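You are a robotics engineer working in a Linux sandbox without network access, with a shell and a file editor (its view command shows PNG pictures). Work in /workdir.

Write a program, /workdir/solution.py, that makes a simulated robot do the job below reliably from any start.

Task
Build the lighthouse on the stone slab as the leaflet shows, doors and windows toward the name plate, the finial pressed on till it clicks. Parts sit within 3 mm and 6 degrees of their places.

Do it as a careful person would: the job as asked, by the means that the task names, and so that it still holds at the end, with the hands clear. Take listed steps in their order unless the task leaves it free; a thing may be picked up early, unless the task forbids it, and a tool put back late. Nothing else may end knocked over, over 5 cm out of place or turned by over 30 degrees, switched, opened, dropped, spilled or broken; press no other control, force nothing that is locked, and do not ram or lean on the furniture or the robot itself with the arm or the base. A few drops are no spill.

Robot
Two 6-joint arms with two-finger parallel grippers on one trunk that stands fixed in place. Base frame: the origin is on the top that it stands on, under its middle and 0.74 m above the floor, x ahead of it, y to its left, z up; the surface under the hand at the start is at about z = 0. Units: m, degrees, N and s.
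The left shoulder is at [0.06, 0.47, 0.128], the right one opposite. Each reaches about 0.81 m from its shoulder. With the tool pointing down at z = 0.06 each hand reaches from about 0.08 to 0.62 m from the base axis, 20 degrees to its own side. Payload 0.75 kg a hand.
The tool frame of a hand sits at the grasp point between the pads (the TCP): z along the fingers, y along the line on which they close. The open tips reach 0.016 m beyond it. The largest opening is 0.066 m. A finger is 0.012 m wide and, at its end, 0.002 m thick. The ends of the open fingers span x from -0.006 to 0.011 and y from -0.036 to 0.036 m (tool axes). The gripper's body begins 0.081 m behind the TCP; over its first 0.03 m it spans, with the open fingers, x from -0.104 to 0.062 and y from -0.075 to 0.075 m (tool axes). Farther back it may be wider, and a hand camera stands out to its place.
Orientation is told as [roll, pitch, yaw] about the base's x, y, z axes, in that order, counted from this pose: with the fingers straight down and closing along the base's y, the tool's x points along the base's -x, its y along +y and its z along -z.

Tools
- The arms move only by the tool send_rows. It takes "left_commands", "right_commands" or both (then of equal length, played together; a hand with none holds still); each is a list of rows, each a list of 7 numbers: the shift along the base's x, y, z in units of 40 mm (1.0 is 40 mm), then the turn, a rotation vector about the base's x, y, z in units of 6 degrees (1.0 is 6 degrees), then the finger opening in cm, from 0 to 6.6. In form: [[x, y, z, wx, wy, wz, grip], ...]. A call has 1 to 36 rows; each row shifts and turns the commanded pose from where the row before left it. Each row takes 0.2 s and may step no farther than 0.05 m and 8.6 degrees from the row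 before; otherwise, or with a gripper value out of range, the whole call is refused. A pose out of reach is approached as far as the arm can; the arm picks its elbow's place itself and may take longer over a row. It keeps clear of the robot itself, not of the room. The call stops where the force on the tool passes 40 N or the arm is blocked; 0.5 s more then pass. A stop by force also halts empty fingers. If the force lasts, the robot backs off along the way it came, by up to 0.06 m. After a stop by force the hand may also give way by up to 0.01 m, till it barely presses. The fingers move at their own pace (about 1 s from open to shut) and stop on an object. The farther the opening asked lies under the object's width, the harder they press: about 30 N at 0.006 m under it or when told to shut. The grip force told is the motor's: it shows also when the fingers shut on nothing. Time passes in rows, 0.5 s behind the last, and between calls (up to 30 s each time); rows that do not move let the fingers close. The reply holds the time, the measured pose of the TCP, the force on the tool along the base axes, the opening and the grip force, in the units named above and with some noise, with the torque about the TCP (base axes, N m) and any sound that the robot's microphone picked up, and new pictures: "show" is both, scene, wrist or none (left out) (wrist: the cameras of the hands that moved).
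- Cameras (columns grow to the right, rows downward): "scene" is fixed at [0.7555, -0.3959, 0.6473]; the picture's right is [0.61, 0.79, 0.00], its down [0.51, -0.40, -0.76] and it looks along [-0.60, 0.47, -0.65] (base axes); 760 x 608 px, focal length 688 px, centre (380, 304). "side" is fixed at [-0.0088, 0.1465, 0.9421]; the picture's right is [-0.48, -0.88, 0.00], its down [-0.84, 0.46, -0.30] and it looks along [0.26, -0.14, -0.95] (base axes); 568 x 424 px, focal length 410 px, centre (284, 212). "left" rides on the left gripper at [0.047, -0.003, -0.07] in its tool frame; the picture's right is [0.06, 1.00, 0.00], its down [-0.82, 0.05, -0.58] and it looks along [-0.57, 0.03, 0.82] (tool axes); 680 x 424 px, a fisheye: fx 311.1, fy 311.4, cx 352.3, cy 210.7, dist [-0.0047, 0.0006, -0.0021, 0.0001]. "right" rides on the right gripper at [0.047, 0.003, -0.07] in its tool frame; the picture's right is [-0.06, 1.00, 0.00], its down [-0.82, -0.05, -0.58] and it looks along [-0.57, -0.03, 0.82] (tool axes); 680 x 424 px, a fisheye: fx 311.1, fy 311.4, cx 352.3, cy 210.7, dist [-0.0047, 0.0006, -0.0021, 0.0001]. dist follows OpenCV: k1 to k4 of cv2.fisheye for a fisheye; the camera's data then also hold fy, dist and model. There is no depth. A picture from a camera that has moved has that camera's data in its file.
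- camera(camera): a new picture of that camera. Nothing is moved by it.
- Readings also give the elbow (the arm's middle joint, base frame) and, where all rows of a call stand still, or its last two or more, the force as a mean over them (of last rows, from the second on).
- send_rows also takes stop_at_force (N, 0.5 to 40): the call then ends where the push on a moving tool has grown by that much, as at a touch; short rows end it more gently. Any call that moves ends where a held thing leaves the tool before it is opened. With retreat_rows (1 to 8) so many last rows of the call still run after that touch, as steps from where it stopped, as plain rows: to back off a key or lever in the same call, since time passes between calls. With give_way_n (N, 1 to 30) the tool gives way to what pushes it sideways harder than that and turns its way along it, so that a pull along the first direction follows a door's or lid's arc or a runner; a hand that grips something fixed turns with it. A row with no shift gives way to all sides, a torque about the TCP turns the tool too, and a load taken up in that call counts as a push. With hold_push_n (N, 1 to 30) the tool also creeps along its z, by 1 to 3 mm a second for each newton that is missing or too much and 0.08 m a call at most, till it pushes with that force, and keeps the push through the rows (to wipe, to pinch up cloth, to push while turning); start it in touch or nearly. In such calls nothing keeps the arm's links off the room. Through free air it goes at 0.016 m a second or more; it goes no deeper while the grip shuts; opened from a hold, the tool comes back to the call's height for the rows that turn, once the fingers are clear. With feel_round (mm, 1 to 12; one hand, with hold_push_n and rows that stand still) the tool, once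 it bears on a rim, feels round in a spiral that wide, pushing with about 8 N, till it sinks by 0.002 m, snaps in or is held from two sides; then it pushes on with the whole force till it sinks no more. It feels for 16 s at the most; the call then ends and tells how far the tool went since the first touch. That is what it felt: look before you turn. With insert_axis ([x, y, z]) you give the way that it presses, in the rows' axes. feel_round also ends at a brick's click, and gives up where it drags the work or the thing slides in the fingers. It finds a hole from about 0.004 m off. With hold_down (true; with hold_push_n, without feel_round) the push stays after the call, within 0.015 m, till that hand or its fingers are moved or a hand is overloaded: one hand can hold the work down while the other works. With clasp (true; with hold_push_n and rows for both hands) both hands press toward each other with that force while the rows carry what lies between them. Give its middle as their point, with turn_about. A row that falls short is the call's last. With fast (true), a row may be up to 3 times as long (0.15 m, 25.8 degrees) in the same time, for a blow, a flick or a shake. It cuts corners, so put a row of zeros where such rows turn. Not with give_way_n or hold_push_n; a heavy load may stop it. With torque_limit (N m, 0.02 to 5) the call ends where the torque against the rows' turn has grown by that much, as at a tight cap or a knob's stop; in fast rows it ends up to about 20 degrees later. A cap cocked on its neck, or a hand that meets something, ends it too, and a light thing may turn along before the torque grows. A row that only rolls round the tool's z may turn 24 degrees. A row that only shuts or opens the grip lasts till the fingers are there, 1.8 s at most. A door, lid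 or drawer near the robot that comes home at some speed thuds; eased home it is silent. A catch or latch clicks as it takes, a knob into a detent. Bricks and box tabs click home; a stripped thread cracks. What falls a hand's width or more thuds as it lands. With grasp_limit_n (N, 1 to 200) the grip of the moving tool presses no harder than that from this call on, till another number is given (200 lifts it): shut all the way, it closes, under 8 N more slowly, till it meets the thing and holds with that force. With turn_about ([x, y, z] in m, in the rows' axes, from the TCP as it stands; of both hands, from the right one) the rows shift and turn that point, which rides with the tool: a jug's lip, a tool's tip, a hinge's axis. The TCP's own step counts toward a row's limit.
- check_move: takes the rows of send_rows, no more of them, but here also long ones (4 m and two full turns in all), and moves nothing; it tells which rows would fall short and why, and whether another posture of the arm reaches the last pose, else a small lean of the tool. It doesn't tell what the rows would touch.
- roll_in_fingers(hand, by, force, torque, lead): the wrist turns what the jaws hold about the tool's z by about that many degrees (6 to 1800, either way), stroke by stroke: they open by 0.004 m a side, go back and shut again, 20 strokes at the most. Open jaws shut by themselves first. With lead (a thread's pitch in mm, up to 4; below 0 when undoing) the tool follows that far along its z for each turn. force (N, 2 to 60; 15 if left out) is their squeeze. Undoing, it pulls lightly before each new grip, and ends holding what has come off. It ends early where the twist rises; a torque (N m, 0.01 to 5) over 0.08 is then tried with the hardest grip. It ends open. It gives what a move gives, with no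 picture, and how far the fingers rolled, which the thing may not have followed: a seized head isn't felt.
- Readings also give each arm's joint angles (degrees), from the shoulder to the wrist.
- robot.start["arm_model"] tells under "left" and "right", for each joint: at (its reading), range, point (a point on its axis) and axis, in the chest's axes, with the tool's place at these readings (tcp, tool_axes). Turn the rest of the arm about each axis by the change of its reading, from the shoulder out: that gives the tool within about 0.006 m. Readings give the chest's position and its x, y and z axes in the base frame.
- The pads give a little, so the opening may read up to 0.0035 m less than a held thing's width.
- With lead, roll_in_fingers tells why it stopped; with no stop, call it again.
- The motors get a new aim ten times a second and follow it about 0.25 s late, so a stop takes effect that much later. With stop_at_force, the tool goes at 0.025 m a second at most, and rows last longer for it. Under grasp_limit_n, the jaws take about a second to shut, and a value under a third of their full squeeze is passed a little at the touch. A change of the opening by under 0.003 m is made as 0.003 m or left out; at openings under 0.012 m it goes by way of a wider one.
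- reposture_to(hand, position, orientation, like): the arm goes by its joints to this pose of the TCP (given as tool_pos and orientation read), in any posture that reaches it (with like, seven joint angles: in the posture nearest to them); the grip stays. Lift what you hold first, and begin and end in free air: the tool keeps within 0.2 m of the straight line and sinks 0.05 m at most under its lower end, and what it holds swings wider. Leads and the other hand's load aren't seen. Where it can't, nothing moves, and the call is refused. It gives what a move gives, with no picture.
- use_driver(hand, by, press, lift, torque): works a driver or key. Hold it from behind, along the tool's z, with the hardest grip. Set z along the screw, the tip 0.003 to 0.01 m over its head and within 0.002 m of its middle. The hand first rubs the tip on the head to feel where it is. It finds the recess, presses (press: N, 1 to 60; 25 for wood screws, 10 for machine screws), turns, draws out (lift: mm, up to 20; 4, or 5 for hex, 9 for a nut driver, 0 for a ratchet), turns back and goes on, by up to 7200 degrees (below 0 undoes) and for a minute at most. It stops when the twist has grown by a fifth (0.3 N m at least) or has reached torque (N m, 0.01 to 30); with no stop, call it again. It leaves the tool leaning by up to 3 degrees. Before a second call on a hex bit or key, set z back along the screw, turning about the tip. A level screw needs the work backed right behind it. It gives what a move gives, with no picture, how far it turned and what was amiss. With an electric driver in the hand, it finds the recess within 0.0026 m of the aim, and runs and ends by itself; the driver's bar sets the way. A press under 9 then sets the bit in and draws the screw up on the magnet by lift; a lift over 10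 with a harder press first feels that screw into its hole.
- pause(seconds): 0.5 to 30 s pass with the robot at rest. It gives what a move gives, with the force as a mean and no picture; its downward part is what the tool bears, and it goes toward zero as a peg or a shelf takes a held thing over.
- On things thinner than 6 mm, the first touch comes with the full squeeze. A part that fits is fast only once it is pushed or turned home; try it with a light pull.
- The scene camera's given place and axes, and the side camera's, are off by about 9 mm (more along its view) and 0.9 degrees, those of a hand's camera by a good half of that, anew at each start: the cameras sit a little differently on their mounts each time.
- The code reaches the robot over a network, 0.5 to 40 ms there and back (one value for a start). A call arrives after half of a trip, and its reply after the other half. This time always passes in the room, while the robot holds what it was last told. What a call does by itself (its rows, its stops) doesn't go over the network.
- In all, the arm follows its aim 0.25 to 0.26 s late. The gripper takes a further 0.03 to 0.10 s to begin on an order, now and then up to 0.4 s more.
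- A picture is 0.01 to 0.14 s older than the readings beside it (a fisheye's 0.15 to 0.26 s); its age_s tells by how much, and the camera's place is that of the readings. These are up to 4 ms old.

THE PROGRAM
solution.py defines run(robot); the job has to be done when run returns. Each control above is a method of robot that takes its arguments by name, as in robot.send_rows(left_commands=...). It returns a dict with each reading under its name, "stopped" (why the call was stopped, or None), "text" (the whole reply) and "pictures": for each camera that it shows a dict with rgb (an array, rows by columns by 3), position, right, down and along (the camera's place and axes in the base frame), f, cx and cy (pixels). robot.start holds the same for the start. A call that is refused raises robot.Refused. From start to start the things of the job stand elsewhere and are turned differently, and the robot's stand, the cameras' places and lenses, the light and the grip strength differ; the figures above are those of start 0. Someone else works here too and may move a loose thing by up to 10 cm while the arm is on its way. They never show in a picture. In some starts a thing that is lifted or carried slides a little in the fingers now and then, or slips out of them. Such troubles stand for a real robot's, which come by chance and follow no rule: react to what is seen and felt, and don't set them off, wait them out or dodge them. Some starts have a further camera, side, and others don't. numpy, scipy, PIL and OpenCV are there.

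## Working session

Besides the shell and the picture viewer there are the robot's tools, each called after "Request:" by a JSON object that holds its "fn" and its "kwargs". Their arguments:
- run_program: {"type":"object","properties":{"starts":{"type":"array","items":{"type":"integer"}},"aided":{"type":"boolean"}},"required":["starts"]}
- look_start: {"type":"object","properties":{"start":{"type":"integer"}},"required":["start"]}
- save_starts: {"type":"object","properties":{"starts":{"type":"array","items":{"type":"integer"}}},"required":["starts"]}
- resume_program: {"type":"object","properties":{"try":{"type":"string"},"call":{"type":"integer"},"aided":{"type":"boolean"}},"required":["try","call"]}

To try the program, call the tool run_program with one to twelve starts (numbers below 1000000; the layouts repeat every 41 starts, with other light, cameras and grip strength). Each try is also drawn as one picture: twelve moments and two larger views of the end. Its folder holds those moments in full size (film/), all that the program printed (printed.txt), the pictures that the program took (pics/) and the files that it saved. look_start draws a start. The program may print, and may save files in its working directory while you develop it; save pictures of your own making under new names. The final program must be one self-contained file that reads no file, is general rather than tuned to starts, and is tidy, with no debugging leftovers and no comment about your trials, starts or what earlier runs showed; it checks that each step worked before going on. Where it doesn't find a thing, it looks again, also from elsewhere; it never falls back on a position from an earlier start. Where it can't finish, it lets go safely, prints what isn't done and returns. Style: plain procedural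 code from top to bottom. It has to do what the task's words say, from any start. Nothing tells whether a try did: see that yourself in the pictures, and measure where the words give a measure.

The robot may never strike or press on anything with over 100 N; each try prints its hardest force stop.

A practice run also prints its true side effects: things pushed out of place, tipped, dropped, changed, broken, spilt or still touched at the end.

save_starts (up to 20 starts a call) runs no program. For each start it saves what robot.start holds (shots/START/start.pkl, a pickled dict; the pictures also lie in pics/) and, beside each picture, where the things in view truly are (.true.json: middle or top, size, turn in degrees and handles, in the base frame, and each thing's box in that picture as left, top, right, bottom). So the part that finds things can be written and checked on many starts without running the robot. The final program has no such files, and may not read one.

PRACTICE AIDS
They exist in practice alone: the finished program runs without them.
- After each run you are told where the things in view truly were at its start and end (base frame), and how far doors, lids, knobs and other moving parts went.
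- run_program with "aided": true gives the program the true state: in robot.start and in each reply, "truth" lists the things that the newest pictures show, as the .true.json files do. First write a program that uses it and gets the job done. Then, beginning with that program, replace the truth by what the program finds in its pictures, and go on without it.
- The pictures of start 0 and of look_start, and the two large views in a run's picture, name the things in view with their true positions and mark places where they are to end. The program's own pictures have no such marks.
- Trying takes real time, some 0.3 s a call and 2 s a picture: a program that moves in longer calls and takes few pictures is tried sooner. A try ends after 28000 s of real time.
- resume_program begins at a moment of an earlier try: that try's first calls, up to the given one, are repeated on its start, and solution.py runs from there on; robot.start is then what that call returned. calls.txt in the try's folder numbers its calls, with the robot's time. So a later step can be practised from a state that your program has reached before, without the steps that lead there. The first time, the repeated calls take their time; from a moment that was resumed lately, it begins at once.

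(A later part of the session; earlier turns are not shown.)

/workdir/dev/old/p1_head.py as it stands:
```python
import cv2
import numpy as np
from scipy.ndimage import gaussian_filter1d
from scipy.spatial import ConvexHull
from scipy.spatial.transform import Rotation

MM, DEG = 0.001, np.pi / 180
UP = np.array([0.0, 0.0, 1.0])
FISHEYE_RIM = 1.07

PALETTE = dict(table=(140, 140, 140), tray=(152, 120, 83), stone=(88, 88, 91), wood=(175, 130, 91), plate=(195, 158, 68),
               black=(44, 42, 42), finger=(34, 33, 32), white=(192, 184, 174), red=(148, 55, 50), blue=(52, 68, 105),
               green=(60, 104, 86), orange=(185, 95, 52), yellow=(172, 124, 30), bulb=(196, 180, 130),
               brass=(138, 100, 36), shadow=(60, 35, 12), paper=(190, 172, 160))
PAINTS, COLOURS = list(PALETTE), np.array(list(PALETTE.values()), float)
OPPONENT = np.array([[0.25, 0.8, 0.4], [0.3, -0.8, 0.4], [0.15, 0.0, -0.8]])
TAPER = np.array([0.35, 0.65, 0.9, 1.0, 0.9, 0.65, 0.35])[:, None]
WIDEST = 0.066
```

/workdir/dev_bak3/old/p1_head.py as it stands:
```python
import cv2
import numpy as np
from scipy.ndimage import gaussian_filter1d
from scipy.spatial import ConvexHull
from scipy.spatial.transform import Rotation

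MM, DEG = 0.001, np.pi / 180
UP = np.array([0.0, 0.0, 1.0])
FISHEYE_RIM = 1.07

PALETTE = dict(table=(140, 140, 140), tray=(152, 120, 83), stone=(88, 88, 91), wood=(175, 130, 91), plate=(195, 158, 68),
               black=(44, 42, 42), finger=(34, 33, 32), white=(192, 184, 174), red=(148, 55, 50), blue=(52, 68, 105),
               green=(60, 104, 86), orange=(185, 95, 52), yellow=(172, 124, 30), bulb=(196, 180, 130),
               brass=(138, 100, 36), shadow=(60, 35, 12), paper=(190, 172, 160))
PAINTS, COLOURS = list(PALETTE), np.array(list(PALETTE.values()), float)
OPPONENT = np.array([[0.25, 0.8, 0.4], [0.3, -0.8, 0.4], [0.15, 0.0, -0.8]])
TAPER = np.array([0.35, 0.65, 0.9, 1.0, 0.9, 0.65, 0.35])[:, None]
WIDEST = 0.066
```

```bash
cd /workdir; ls; ls dev; wc -l dev/*.py; ls runs | tail -30
```

```text
dev
dev_bak3
dev_bak4
lib0.py
log.txt
pics
runs
shots
solution.py
start0
v
_all.py
ed.py
ev.py
hz.py
kin.py
mk.py
mont.py
mv.py
old
old_all.py
p1_head.py
p2_vision.py
p3_fit.py
p4_models.py
p5_arm.py
p6_world.py
p7_motion.py
p8_search.py
p9_task.py
plot.py
probe_base.py
shapes_param.py
sm.sh
t_align.py
t_boot.py
t_err.py
t_fin.py
t_find.py
t_finger.py
t_grip.py
t_hard.py
t_mask.py
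t_p7.py
t_parts.py
t_plan.py
t_servo.py
t_shape.py
t_slab.py
t_study.py
t_x.py
viz.py
x_aid.py
x_dbg.py
x_pa.py
x_play.py
x_press.py
x_rec.py
x_resume.py
x_servo.py
x_survey.py
zoom.py
  1578 dev/_all.py
     7 dev/ed.py
     6 dev/ev.py
    15 dev/hz.py
    27 dev/kin.py
     7 dev/mk.py
    15 dev/mont.py
     8 dev/mv.py
   396 dev/old_all.py
    26 dev/p1_head.py
   246 dev/p2_vision.py
   129 dev/p3_fit.py
    87 dev/p4_models.py
    76 dev/p5_arm.py
   113 dev/p6_world.py
   186 dev/p7_motion.py
   330 dev/p8_search.py
   385 dev/p9_task.py
    10 dev/plot.py
    26 dev/probe_base.py
    44 dev/shapes_param.py
    21 dev/t_align.py
    25 dev/t_boot.py
    28 dev/t_err.py
     7 dev/t_fin.py
    18 dev/t_find.py
    42 dev/t_finger.py
    16 dev/t_grip.py
    27 dev/t_hard.py
    12 dev/t_mask.py
    14 dev/t_p7.py
    23 dev/t_parts.py
    23 dev/t_plan.py
    16 dev/t_servo.py
    59 dev/t_shape.py
    27 dev/t_slab.py
    23 dev/t_study.py
    16 dev/t_x.py
    32 dev/viz.py
    39 dev/x_aid.py
    75 dev/x_dbg.py
     5 dev/x_pa.py
    49 dev/x_play.py
    12 dev/x_press.py
    11 dev/x_rec.py
     5 dev/x_resume.py
    45 dev/x_servo.py
    23 dev/x_survey.py
    14 dev/zoom.py
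  4424 total
010_start1
010_start5
011_start12
012_start0
012_start17
012_start18
012_start22
012_start34
012_start39
012_start4
012_start7
013_start1
013_start5
014_start1
015_start1
016_start1
017_start1
017_start5
018_start1
019_start1
019_start2
020_start2
021_start2
022_start2
023_start101
023_start12
023_start39
023_start4
023_start43
023_start7
```

```bash
cd /workdir; cat dev/p1_head.py dev/p2_vision.py
```

```text
import cv2
import numpy as np
from scipy.ndimage import gaussian_filter1d
from scipy.optimize import differential_evolution
from scipy.spatial import ConvexHull
from scipy.spatial.transform import Rotation

MM, DEG = 0.001, np.pi / 180
UP = np.array([0.0, 0.0, 1.0])
FISHEYE_RIM = 1.07

PALETTE = dict(table=(140, 140, 140), tray=(152, 120, 83), stone=(88, 88, 91), wood=(175, 130, 91), plate=(195, 158, 68),
               black=(44, 42, 42), finger=(34, 33, 32), white=(192, 184, 174), red=(148, 55, 50), blue=(52, 68, 105),
               green=(60, 104, 86), orange=(185, 95, 52), yellow=(172, 124, 30), bulb=(196, 180, 130),
               brass=(138, 100, 36), mirror=(118, 77, 20), shadow=(60, 35, 12), paper=(179, 171, 168), glass=(180, 188, 178), smoke=(118, 112, 95))
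PAINTS, COLOURS = list(PALETTE), np.array(list(PALETTE.values()), float)
OPPONENT = np.array([[0.25, 0.8, 0.4], [0.3, -0.8, 0.4], [0.15, 0.0, -0.8]])
TAPER = np.array([0.35, 0.65, 0.9, 1.0, 0.9, 0.65, 0.35])[:, None]
WIDEST = 0.066
SAG = 5 * MM
PAD, TIP = np.array([(2.5, 0, 8), (2.9, 0, 15.8)]) * MM
JOINT_ERROR = np.array([1.5, 1.5, 1.5, 3.0, 2.0, 3.0]) * DEG
DRIFT = (1.0 * MM, 0.25 * DEG)
NUDGE = np.array([1.2 * MM, 1.2 * MM, 0.1 * MM, 0, 0, 0.5 * DEG])
ENOUGH, SURE = 0.12, 0.42
HIGH, LEAN, SQUEEZE = 0.31, 32 * DEG, 15


# ---------------------------------------------------------------- geometry

def rot(w):
    """Rotation matrix of a rotation vector (radians)."""
    return cv2.Rodrigues(np.asarray(w, float))[0]


def rotvec(R):
    return Rotation.from_matrix(R).as_rotvec()


def unit(v):
    return v / (np.linalg.norm(v, axis=-1, keepdims=True) + 1e-12)


def pose(p=(0, 0, 0), R=np.eye(3)):
    T = np.eye(4)
    T[:3, :3], T[:3, 3] = R, p
    return T


def upright(x, y, z, yaw=0.0):
    return pose((x, y, z), rot([0, 0, yaw]))


def apply(T, points):
    return np.asarray(points) @ T[:3, :3].T + T[:3, 3]


def inverse(T):
    return pose(-T[:3, :3].T @ T[:3, 3], T[:3, :3].T)


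def nudged(T, step):
    """T shifted by step[:3] and turned about its own origin by step[3:], in base axes."""
    return pose(T[:3, 3] + step[:3], rot(step[3:]) @ T[:3, :3])


def difference(T, origin):
    """The step that takes origin to T."""
    return np.r_[T[:3, 3] - origin[:3, 3], rotvec(T[:3, :3] @ origin[:3, :3].T)]


def adjoint(T):
    """How a small step of a frame, in its own axes, shows in a frame that rides on it at T."""
    back = T[:3, :3].T
    return np.block([[back, back @ np.cross(np.eye(3), T[:3, 3]).T], [np.zeros((3, 3)), back]])


def raised(T, height):
    return pose(height * UP) @ T


def yaw_of(T):
    return np.arctan2(T[1, 0] - T[0, 1], T[0, 0] + T[1, 1])


def angle_between(a, b):
    return np.arccos(np.clip(unit(a) @ unit(b), -1, 1))


def wrap(angle, period=2 * np.pi):
    return (angle + period / 2) % period - period / 2


# ---------------------------------------------------------------- solids and rays

def lathe(rows, at=(0, 0)):
    """A turned solid. Rows are (radius, height, paint up to the next row) in mm, outside first, going up."""
    profile = np.array([row[:2] for row in rows], float) * MM
    return dict(profile=profile, at=np.array([*at, 0.0]) * MM, hull=ConvexHull(profile).equations,
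                paint=np.array([PAINTS.index(row[2]) for row in rows[:-1]]))


def block(corners, paint):
    """A convex solid with these corners (mm)."""
    corners = np.array(corners, float) * MM
    planes = ConvexHull(corners).equations
    planes = planes[np.unique(planes.round(5) + 0.0, axis=0, return_index=True)[1]]
    on = np.abs(corners @ planes[:, :3].T + planes[:, 3]) < 1e-7
    edges = [(corners[i], corners[j]) for i in range(len(corners)) for j in range(i) if (on[i] & on[j]).sum() >= 2]
    return dict(planes=planes, edges=np.array(edges), paint=PAINTS.index(paint))


def box(x0, x1, y0, y1, z0, z1, paint):
    return block([(x, y, z) for x in (x0, x1) for y in (y0, y1) for z in (z0, z1)], paint)


def shape(*solids):
    """Solids that move together, with their bounding box."""
    points = []
    for solid in solids:
        if "profile" in solid:
            points += [solid["at"] + (s * r, s * r, z) for r, z in solid["profile"] for s in (-1, 1)]
        else:
            points += list(solid["edges"].reshape(-1, 3))
    return dict(solids=solids, low=np.min(points, 0), high=np.max(points, 0))


def hit_lathe(solid, origin, rays):
    o = origin - solid["at"]
    (r0, z0), (r1, z1) = solid["profile"][:-1].T, solid["profile"][1:].T
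    a, b = z1 - z0, r0 - r1
    dx, dy, dz = rays.T[:, :, None]
    k = a * r0 + b * (z0 - o[2])
    A = a * a * (dx * dx + dy * dy) - (b * dz) ** 2
    B = a * a * (o[0] * dx + o[1] * dy) + k * b * dz
    C = a * a * (o[0] ** 2 + o[1] ** 2) - k * k
    with np.errstate(all="ignore"):
        root = np.sqrt(np.where(a == 0, 0, B * B - A * C))
        t = (-B - root) / A
        r, z = np.hypot(o[0] + t * dx, o[1] + t * dy), o[2] + t * dz
        other = (a * r + b * z - a * r0 - b * z0) ** 2 > 1e-12 * (a * a + b * b)
        t = np.where(other | (a < 0), (-B + root) / A, t)
        r, z = np.hypot(o[0] + t * dx, o[1] + t * dy), o[2] + t * dz
        along = ((z - z0) * a - (r - r0) * b) / (a * a + b * b)
        off = (a * r + b * z - a * r0 - b * z0) ** 2 > 1e-12 * (a * a + b * b)
        t = np.where((t > 0) & (along >= 0) & (along <= 1) & ~off, t, np.inf)
    i = t.argmin(1)
    t = t[np.arange(len(t)), i]
    radial = unit((o + np.minimum(t, 9)[:, None] * rays) * [1, 1, 0])
    return t, unit(radial * a[i, None] + np.outer(b[i], UP)), solid["paint"][i]


def hit_block(solid, origin, rays):
    normals = solid["planes"][:, :3]
    slope = rays @ normals.T + 1e-15
    t = -(normals @ origin + solid["planes"][:, 3]) / slope
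    enter = np.where(slope < 0, t, -np.inf)
    first, last = enter.max(1), np.where(slope > 0, t, np.inf).min(1)
    return np.where((first < last) & (first > 0), first, np.inf), normals[enter.argmax(1)], np.full(len(rays), solid["paint"])


def cast(bodies, origin, rays):
    """What each ray meets first: distance, surface normal, paint and index of the body (-1: the table or beyond)."""
    depth = np.where(rays[:, 2] < -0.1, -origin[2] / np.minimum(rays[:, 2], -0.1), 9.0)
    normal, index = np.tile(UP, (len(rays), 1)), np.full(len(rays), -1)
    paint = np.full(len(rays), PAINTS.index("table"))
    for i, body in enumerate(bodies):
        R, form = body["T"][:3, :3], body["shape"]
        o, d = (origin - body["T"][:3, 3]) @ R, rays @ R
        t0, t1 = (form["low"] - o) / (d + 1e-15), (form["high"] - o) / (d + 1e-15)
        near = np.nonzero(np.minimum(t0, t1).max(1).clip(0) <= np.maximum(t0, t1).min(1))[0]
        for solid in form["solids"] if len(near) else ():
            t, n, colour = (hit_lathe if "profile" in solid else hit_block)(solid, o, d[near])
            won = t < depth[near] + np.where(index[near] < 0, 0.02, 0)
            at = near[won]
            depth[at], normal[at], paint[at], index[at] = t[won], n[won] @ R.T, colour[won], i
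    return depth, normal, paint, index


def outline(form, eye, spacing):
    """Points on the edges and contours of a shape as seen from eye, and their tangents, in its own frame."""
    points, tangents, lines = [np.zeros((0, 3))], [np.zeros((0, 3))], []
    for solid in form["solids"]:
        if "profile" not in solid:
            lines += list(solid["edges"])
            continue
        e, profile = eye - solid["at"], solid["profile"]
        for r, z in profile[profile[:, 0] > 0]:
            t = np.linspace(0, 2 * np.pi, max(10, int(2 * np.pi * r / spacing)), endpoint=False) + z * 977
            points.append(solid["at"] + np.c_[r * np.cos(t), r * np.sin(t), 0 * t + z])
            tangents.append(np.c_[-np.sin(t), np.cos(t), 0 * t])
        for (r0, z0), (r1, z1) in zip(profile[:-1], profile[1:]):
            cosine = (r0 + (r1 - r0) * (e[2] - z0) / (z1 - z0)) / np.hypot(*e[:2]) if z1 > z0 else 2
            for side in (-1, 1) if abs(cosine) < 1 else ():
                t = np.arctan2(e[1], e[0]) + side * np.arccos(cosine)
                lines.append([solid["at"] + (r * np.cos(t), r * np.sin(t), z) for r, z in ((r0, z0), (r1, z1))])
    for a, b in lines:
        n = int(np.linalg.norm(b - a) / spacing + 0.6)
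        points.append(a + np.outer((np.arange(n) + 0.5) / max(n, 1), b - a))
        tangents.append(np.tile(unit(b - a), (n, 1)))
    return np.vstack(points), np.vstack(tangents)


# ---------------------------------------------------------------- cameras

def make_view(picture, gain=1.0):
    """A hand camera's picture with its lens, its pose as read and the pixels that show the room."""
    axes = Rotation.from_matrix(np.array([picture["right"], picture["down"], picture["along"]]).T).as_matrix()
    rgb = (picture["rgb"] * gain).astype(np.float32)
    view = dict(rgb=rgb, opponent=(rgb @ OPPONENT).astype(np.float32), T=pose(picture["position"], axes), dist=picture["dist"],
                focal=np.array([picture["f"], picture["fy"]]), centre=np.array([picture["cx"], picture["cy"]]))
    view["free"] = np.float32(np.linalg.norm((pixel_grid(view) - view["centre"]) / view["focal"], axis=-1) < FISHEYE_RIM)
    return view


def shrunk(view, factor):
    """The same view with larger pixels."""
    if factor == 1:
        return view
    levels = view.setdefault("levels", {})
    if factor not in levels:
        levels[factor] = {key: cv2.resize(view[key], None, fx=1 / factor, fy=1 / factor, interpolation=cv2.INTER_AREA)
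                          for key in ("opponent", "free")}
    return dict(view, **levels[factor], focal=view["focal"] / factor, centre=(view["centre"] + 0.5) / factor - 0.5)


def pixel_grid(view, step=1):
    height, width = view["rgb"].shape[:2]
    return np.stack(np.meshgrid(np.arange(0, width, step), np.arange(0, height, step)), -1) + (step - 1) / 2


def mask_out(view, form, T):
    """Leave the pixels that this shape covers out of account."""
    grid = pixel_grid(view, 4)
    index = cast([dict(shape=form, T=T)], view["T"][:3, 3], rays_of(view, grid.reshape(-1, 2)))[3]
    covered = cv2.resize(np.float32(index.reshape(grid.shape[:2]) == 0), view["free"].shape[::-1])
    view["free"] = view["free"] * (cv2.dilate(covered, np.ones((3, 3))) < 0.3)


def stretch(view, angle):
    return 1 + sum(k * angle ** (2 * i + 2) for i, k in enumerate(view["dist"]))


def project(view, points):
    c = (points - view["T"][:3, 3]) @ view["T"][:3, :3]
    rho = np.hypot(c[..., 0], c[..., 1]) + 1e-12
    angle = np.arctan2(rho, c[..., 2])
    return view["centre"] + view["focal"] * c[..., :2] * (angle * stretch(view, np.minimum(angle, 1.3)) / rho)[..., None]


def rays_of(view, pixels):
    m = (pixels - view["centre"]) / view["focal"]
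    rho = np.linalg.norm(m, axis=-1, keepdims=True) + 1e-12
    angle = rho / stretch(view, rho / stretch(view, rho))
    return np.concatenate([m / rho * np.sin(angle), np.cos(angle)], -1) @ view["T"][:3, :3].T


def sample(image, pixels, border=cv2.BORDER_REPLICATE):
    """Interpolated values of an image at an array of pixels."""
    flat = pixels.reshape(-1, 2).astype(np.float32)
    grid = np.resize(flat, (len(flat) // 1024 + 1, 1024, 2)) if len(flat) else np.zeros((1, 1, 2), np.float32)
    values = cv2.remap(image, grid, None, cv2.INTER_LINEAR, borderMode=border)
    return values.reshape(-1, *image.shape[2:])[:len(flat)].reshape(*pixels.shape[:-1], *image.shape[2:])


def in_sight(view, pixels):
    return sample(view["free"], pixels, cv2.BORDER_CONSTANT) > 0.99


def shade(paint, normal):
    """The colour that a surface is expected to show under light from above; polished brass looks alike all round."""
    return COLOURS[paint] * np.where(paint[..., None] == PAINTS.index("mirror"), 1, 0.57 + 0.43 * normal[..., 2:].clip(-0.4))
```

```bash
cd /workdir; cat dev/p3_fit.py dev/p4_models.py
```

```text
# ---------------------------------------------------------------- fitting shapes to pictures

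def middle(body):
    return apply(body["T"], (body["shape"]["low"] + body["shape"]["high"]) / 2)


def size_of(body):
    return np.linalg.norm(body["shape"]["high"] - body["shape"]["low"])


def expected_edges(view, chosen, others, spacing=4.0):
    """Visible edge points of the chosen bodies, each with the colour steps expected across it."""
    eye, focal = view["T"][:3, 3], view["focal"][0]
    owner, local, points, tangents = [], [], [], []
    for i, body in enumerate(chosen):
        gap = np.clip(spacing * np.linalg.norm(middle(body) - eye) / focal, size_of(body) / 60, size_of(body) / 18)
        p, t = outline(body["shape"], apply(inverse(body["T"]), eye), gap)
        owner.append(np.full(len(p), i)), local.append(p)
        points.append(apply(body["T"], p)), tangents.append(t @ body["T"][:3, :3].T)
    owner, local, points, tangents = map(np.concatenate, (owner, local, points, tangents))
    pixel = project(view, points)
    along = project(view, points + 1e-4 * tangents) - pixel
    distance = np.linalg.norm(points - eye, axis=1)
    normal = unit(along[:, ::-1] * [1, -1])
    keep = np.nonzero(in_sight(view, pixel + 3 * normal) & in_sight(view, pixel - 3 * normal)
                      & (np.linalg.norm(along, axis=1) * distance / focal > 0.25e-4))[0]

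    def across(offsets):
        rays = rays_of(view, pixel[keep, None] + offsets[:, None] * normal[keep, None]).reshape(-1, 3)
        depth, facing, paint, index = cast(chosen + others, eye, rays)
        shaped = (len(keep), len(offsets))
        return depth.reshape(shaped), shade(paint, facing).reshape(*shaped, 3) @ OPPONENT, index.reshape(shaped)

    depth, colour, index = across(np.array([-0.4, 0.4]))
    keep = keep[(depth.max(1) > distance[keep] * (1 - 1.5 / focal)) & (index == owner[keep, None]).any(1)
                & (np.linalg.norm(colour[:, 1] - colour[:, 0], axis=1) > 7)]
    steps = np.diff(across(np.arange(-3.5, 4))[1], axis=1) * TAPER
    return dict(owner=owner[keep], local=local[keep], pixel=pixel[keep], normal=normal[keep],
                steps=gaussian_filter1d(steps, 0.9, axis=1, mode="constant"))


def edge_merit(view, edges, pixel, reach):
    """How well the picture shows each expected edge, for shifts of up to reach pixels across it."""
    offsets = np.arange(-reach - 3.5, reach + 4)
    grid = pixel[..., None, :] + offsets[:, None] * edges["normal"][:, None]
    tangent = edges["normal"][:, None, ::-1] * [1, -1]
    colour = (sample(view["opponent"], grid + 0.8 * tangent) + sample(view["opponent"], grid - 0.8 * tangent)) / 2
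    seen = np.lib.stride_tricks.sliding_window_view(np.diff(colour, axis=-2), 7, axis=-2)
    size = np.linalg.norm(edges["steps"], axis=(1, 2))[:, None] + 1e-6
    strength = np.einsum("...ndck,nkc->...nd", seen, edges["steps"]) / size
    likeness = strength / (np.sqrt(np.einsum("...ck,...ck,k->...", seen, seen, TAPER[:, 0])) + 1e-6)
    merit = likeness.clip(0, 1) ** 2 * strength.clip(0) / (np.abs(strength) + 2 + 0.15 * size)
    return strength, merit * in_sight(view, grid[..., 3:-4, :])


def matched_edges(view, chosen, others, reach):
    """The expected edges with the place where each is found in the picture and how convincingly."""
    factor = max(1, reach // 4)
    view, reach = shrunk(view, factor), reach // factor
    edges = expected_edges(view, chosen, others, 4.0 if reach < 5 else 7.0)
    strength, merit = edge_merit(view, edges, edges["pixel"], reach + 1)
    before, here, after = strength[:, :-2], strength[:, 1:-1], strength[:, 2:]
    shifts = np.arange(-reach, reach + 1)
    merit = merit[:, 1:-1] * ((here >= before) & (here > after))
    at = np.arange(len(merit)), (merit * np.exp(-0.7 * (shifts / reach) ** 2)).argmax(1)
    shift = shifts[at[1]] + (0.5 * (after - before)[at] / ((2 * here - before - after)[at].clip(1e-6))).clip(-0.5, 0.5)
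    return dict(edges, found=(edges["pixel"] + shift[:, None] * edges["normal"] + 0.5) * factor - 0.5, merit=merit[at])


def edge_errors(view, body, edges, mine):
    """Distances (pixels) of a body's edges from the found ones, and their slopes by a step in the body's own axes."""
    points = apply(body["T"], edges["local"][mine])
    pixels = project(view, points + 1e-5 * np.vstack([np.zeros(3), body["T"][:3, :3].T])[:, None])
    errors = ((pixels - edges["found"][mine]) * edges["normal"][mine]).sum(-1)
    slope = (errors[1:] - errors[0]).T / 1e-5
    return errors[0], np.c_[slope, np.cross(edges["local"][mine], slope)]


def model_error(view, body):
    """Covariance of the error with which one picture shows a body's pose, however many edges it has."""
    ray = (middle(body) - view["T"][:3, 3]) @ body["T"][:3, :3]
    pixel = np.linalg.norm(ray) / view["focal"][0]
    cov = np.diag(np.repeat([0.1 * MM + 0.15 * pixel, (0.2 * MM + 0.4 * pixel) / size_of(body)], 3) ** 2)
    cov[:3, :3] += np.outer(ray, ray) * ((0.1 * MM + 0.4 * pixel) / size_of(body)) ** 2
    return cov


def fit(view, chosen, others, movers, cov, reaches, hand=None, matches=None):
    """Shift the movers (whose poses have the covariance cov, in their own axes) till the chosen bodies' edges lie on those
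    in the picture; the camera rides on hand. Notes in each chosen body how many of its edges were in sight and what share
    of them was found. Returns the step taken and the covariance after it."""
    origins, step = [mover["T"] for mover in movers], np.zeros(len(cov))
    rows = {id(mover): slice(6 * k, 6 * k + 6) for k, mover in enumerate(movers)}
    for reach in reaches:
        edges, matches = matches or matched_edges(view, chosen, others, reach), None
        for tolerance in np.maximum(reach * np.array([1.0, 0.6, 0.35, 0.25]), 0.6):
            H, g = np.zeros_like(cov), np.zeros(len(cov))
            for i, body in enumerate(chosen):
                mine = edges["owner"] == i
                if not mine.any():
                    continue
                error, J = edge_errors(view, body, edges, mine)
                weight = 4 * edges["merit"][mine] ** 2 / (1 + (error / tolerance) ** 2) ** 2 / max(1, reach / 3) ** 2
                h = J.T @ (J * weight[:, None])
                soften = np.linalg.inv(np.eye(6) + h @ model_error(view, body))
                link = np.zeros((6, len(cov)))
                link[:, rows[id(body)]] = np.eye(6)
                if hand is not None:
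                    link[:, rows[id(hand)]] = -adjoint(inverse(hand["T"]) @ body["T"])
                H, g = H + link.T @ soften @ h @ link, g + link.T @ soften @ J.T @ (weight * error)
            after = np.linalg.solve(np.eye(len(cov)) + cov @ H, cov)
            step = after @ (H @ step - g)
            for mover, origin in zip(movers, origins):
                mover["T"] = origin @ nudged(np.eye(4), step[rows[id(mover)]])
            if hand is not None:
                view["T"] = hand["T"] @ hand["mount"]
    for i, body in enumerate(chosen):
        mine = edges["owner"] == i
        support = edges["merit"][mine] * np.exp(-0.5 * edge_errors(view, body, edges, mine)[0] ** 2)
        body.update(edges=len(support), support=support.sum() / max(1, len(support)), matches=edges)
    return step, (after + after.T) / 2


def spread(T, sigma):
    """Covariance, in the own axes of T, of errors with these sizes along and about the base's axes."""
    turn = np.kron(np.eye(2), T[:3, :3].T)
    return turn @ np.diag(np.square(sigma)) @ turn.T


# ---------------------------------------------------------------- the kit (mm; each thing's origin is under its middle)

def walls(x, y, thickness, height, paint):
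    return ([box(-x, x, *sorted((s * y, s * (y - thickness))), 0, height, paint) for s in (-1, 1)]
            + [box(*sorted((s * x, s * (x - thickness))), thickness - y, y - thickness, 0, height, paint) for s in (-1, 1)])


def hoop(inner, outer, low, high, paint):
    return lathe([(r, z, paint) for r, z in ((inner, low), (outer, low), (outer, high), (inner, high), (inner, low))])


def drum(radius, spigot, paint, pane=None):
    solids = [lathe([(0, 0, paint), (radius, 0, paint), (radius - 1.7, 36.2, paint), (spigot, 36.2, "wood"),
                     (spigot, 43.4, "wood"), (spigot - 0.6, 44, "wood"), (0, 44, "wood")])]
    if pane:
        half, low, high, proud = pane
        solids.append(block([(x, y - radius + z / 18, z) for x in (-half, half) for y in (-proud, 2) for z in (low, high)], "blue"))
    return shape(*solids)


SLAB_RIM = ((-89.7, 29), (-57, 59.3), (68.3, 59.3), (89.5, 39.2), (89.5, -36.2), (67.1, -59.5), (-61.6, -59.5), (-89.7, -39.4))
ROUND_PAD, SQUARE_PAD, BOLLARD = (-37, 8), (45, 22), (48, -36)
TRAY_FLOOR, RIDGE = 5, (32, 265)
TRAY = shape(box(-104, 104, -111, 111, 0, TRAY_FLOOR, "tray"), *walls(104.9, 112.2, 4.1, 15.1, "tray"))
SHAPES = {
    "slab": shape(block([(x, y, z) for x, y in SLAB_RIM for z in (0, 24)], "stone"), box(-57, 13, -54, -36, 24, 24.3, "plate"),
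                  block([(SQUARE_PAD[0] + a * (23.6 - c), SQUARE_PAD[1] + b * (15.5 - c), z) for a in (-1, 1) for b in (-1, 1)
                         for c, z in ((0, 24), (0, 31), (0.4, 31.4))], "wood"),
                  lathe([(23, 24, "wood"), (23, 30.9, "wood"), (22.5, 31.4, "wood"), (0, 31.4, "wood")], ROUND_PAD),
                  lathe([(4.8, 24, "black"), (4.8, 44.8, "black"), (3.6, 46, "black"), (0, 46, "black")], BOLLARD)),
    "tray": TRAY,
    "other tray": TRAY,
    "leaflet": shape(block([(x, y, z) for x in (-210, 210) for y, z in ((-96, 0), (96, 0), RIDGE)], "paper")),
    "cottage": shape(*walls(28, 20, 4, 32, "white"), box(-5, 5, -20.2, -19, 0.5, 22, "blue"),
                     *[box(x - 5, x + 5, -20.2, -19, 12, 22, "blue") for x in (-17, 17)]),
    "roof": shape(block([(x, y, z) for x in (-29.9, 29.9) for y, z in ((-23, 7.8), (-23, 14.9), (0, 30.9), (23, 14.9), (23, 7.8))], "red"),
                  box(-23.5, 23.5, -15.5, 15.5, 0, 7.8, "red")),
    "life ring": shape(lathe([(5.2, 0, "orange"), (12.7, 0, "orange"), (14.5, 1.8, "orange"), (14.5, 8, "orange"), (12.7, 9.8, "orange"),
                              (6.1, 9.8, "orange"), (5.2, 8.8, "shadow"), (5.2, 0, "shadow")])),
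    "door drum": drum(28.8, 20.9, "white", (6.4, 2, 24.4, 0.6)),
    "wide red drum": drum(26.7, 19, "red"),
    "window drum": drum(24.8, 16.9, "white", (4.8, 13.2, 27.4, 1.1)),
    "narrow red drum": drum(22.7, 14.9, "red"),
    "gallery": shape(lathe([(0, 0, "black"), (27.9, 0, "black"), (27.9, 12.7, "black"), (14.1, 12.7, "brass"), (14.1, 20.8, "brass"),
                            (10, 20.8, "brass"), (9.2, 19.9, "shadow"), (9.2, 12.7, "black"), (0, 12.7, "black")]),
                     hoop(26, 27.9, 21.1, 22.7, "black")),
    "lamp": shape(lathe([(0, 0, "yellow"), (8.8, 0, "yellow"), (8.8, 19.5, "yellow"), (7.3, 19.5, "bulb"), (7, 24.2, "bulb"),
                         (4.1, 26.9, "bulb"), (0, 26.9, "bulb")])),
    "lantern": shape(lathe([(14.6, 0, "smoke"), (17.7, 0, "brass"), (17.7, 1.6, "glass"), (17.7, 34.2, "brass"), (17.7, 35.8, "smoke"),
                            (14.6, 35.8, "glass"), (14.6, 0, "glass")])),
    "dome": shape(lathe([(0, 0, "green"), (13, 0, "green"), (13, 7.1, "green"), (20.9, 7.1, "green"), (20.9, 14.9, "green"), (6.4, 26.6, "green"),
                         (2.85, 26.6, "brass"), (2.85, 32.3, "brass"), (2, 33.1, "brass"), (0, 33.1, "brass")])),
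    "finial": shape(lathe([(r, z, "mirror") for r, z in ((0, 0), (7, 0), (7, 14.7), (4.9, 19.4), (2.3, 21), (0, 21))])),
}

TRUNK = dict(shape=shape(lathe([(0, 0, "black"), (55, 0, "black"), (55, 900, "black"), (0, 900, "black")])), T=np.eye(4))


def jaws(width, whole=False):
    """The finger blades at this opening, in the tool's frame; whole adds the fingers' thick ends."""
    pieces = [[(x, y, 15.8) for x in (-2.1, 7.9) for y in (0, 1.55)] + [(x, y, -25) for x in (-16.2, 16.1) for y in (3.7, 19.2)]]
    if whole:
        pieces += [[(x, y, -25) for x in (-17, 17) for y in (3.7, 20)] + [(x, y, -50) for x in (-27, 22) for y in (5.5, 29)],
                   [(x, y, z) for x, z in ((19, -42), (26, -45), (29, -52), (24, -80), (-24, -80), (-28, -48)) for y in (4.5, 31)]]
    return shape(*[block([(x, s * (y + width / 2 / MM), z) for x, y, z in piece], "finger") for piece in pieces for s in (-1, 1)])


PARTS = list(SHAPES)[4:]
GROUNDS = {"slab": 24 * MM, "tray": TRAY_FLOOR * MM, "other tray": TRAY_FLOOR * MM}
SEARCH_ORDER = ("roof", "wide red drum", "narrow red drum", "door drum", "window drum", "gallery", "dome", "cottage", "life ring",
                "lamp", "finial", "lantern")
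PITCHES = (0, 90, 180)
FOUND = {"lantern": 0.2}
KEY_PAINTS = dict(zip(SHAPES, ("stone", "tray", "tray", "paper", "white", "red", "orange", "white", "red", "white", "red", "black",
                               "yellow bulb", "smoke", "green", "brass")))
BRIGHTNESS = dict(stone=(-0.35, 0.15), black=(-0.6, 0.25), white=(-0.25, 0.4), paper=(-0.4, 0.3), table=(-0.45, 0.25), brass=(-0.9, 0.6))



def is_round(thing):
    return "profile" in thing["shape"]["solids"][0]


def has_front(thing):
    return thing["name"] in ("cottage", "door drum", "window drum")
```

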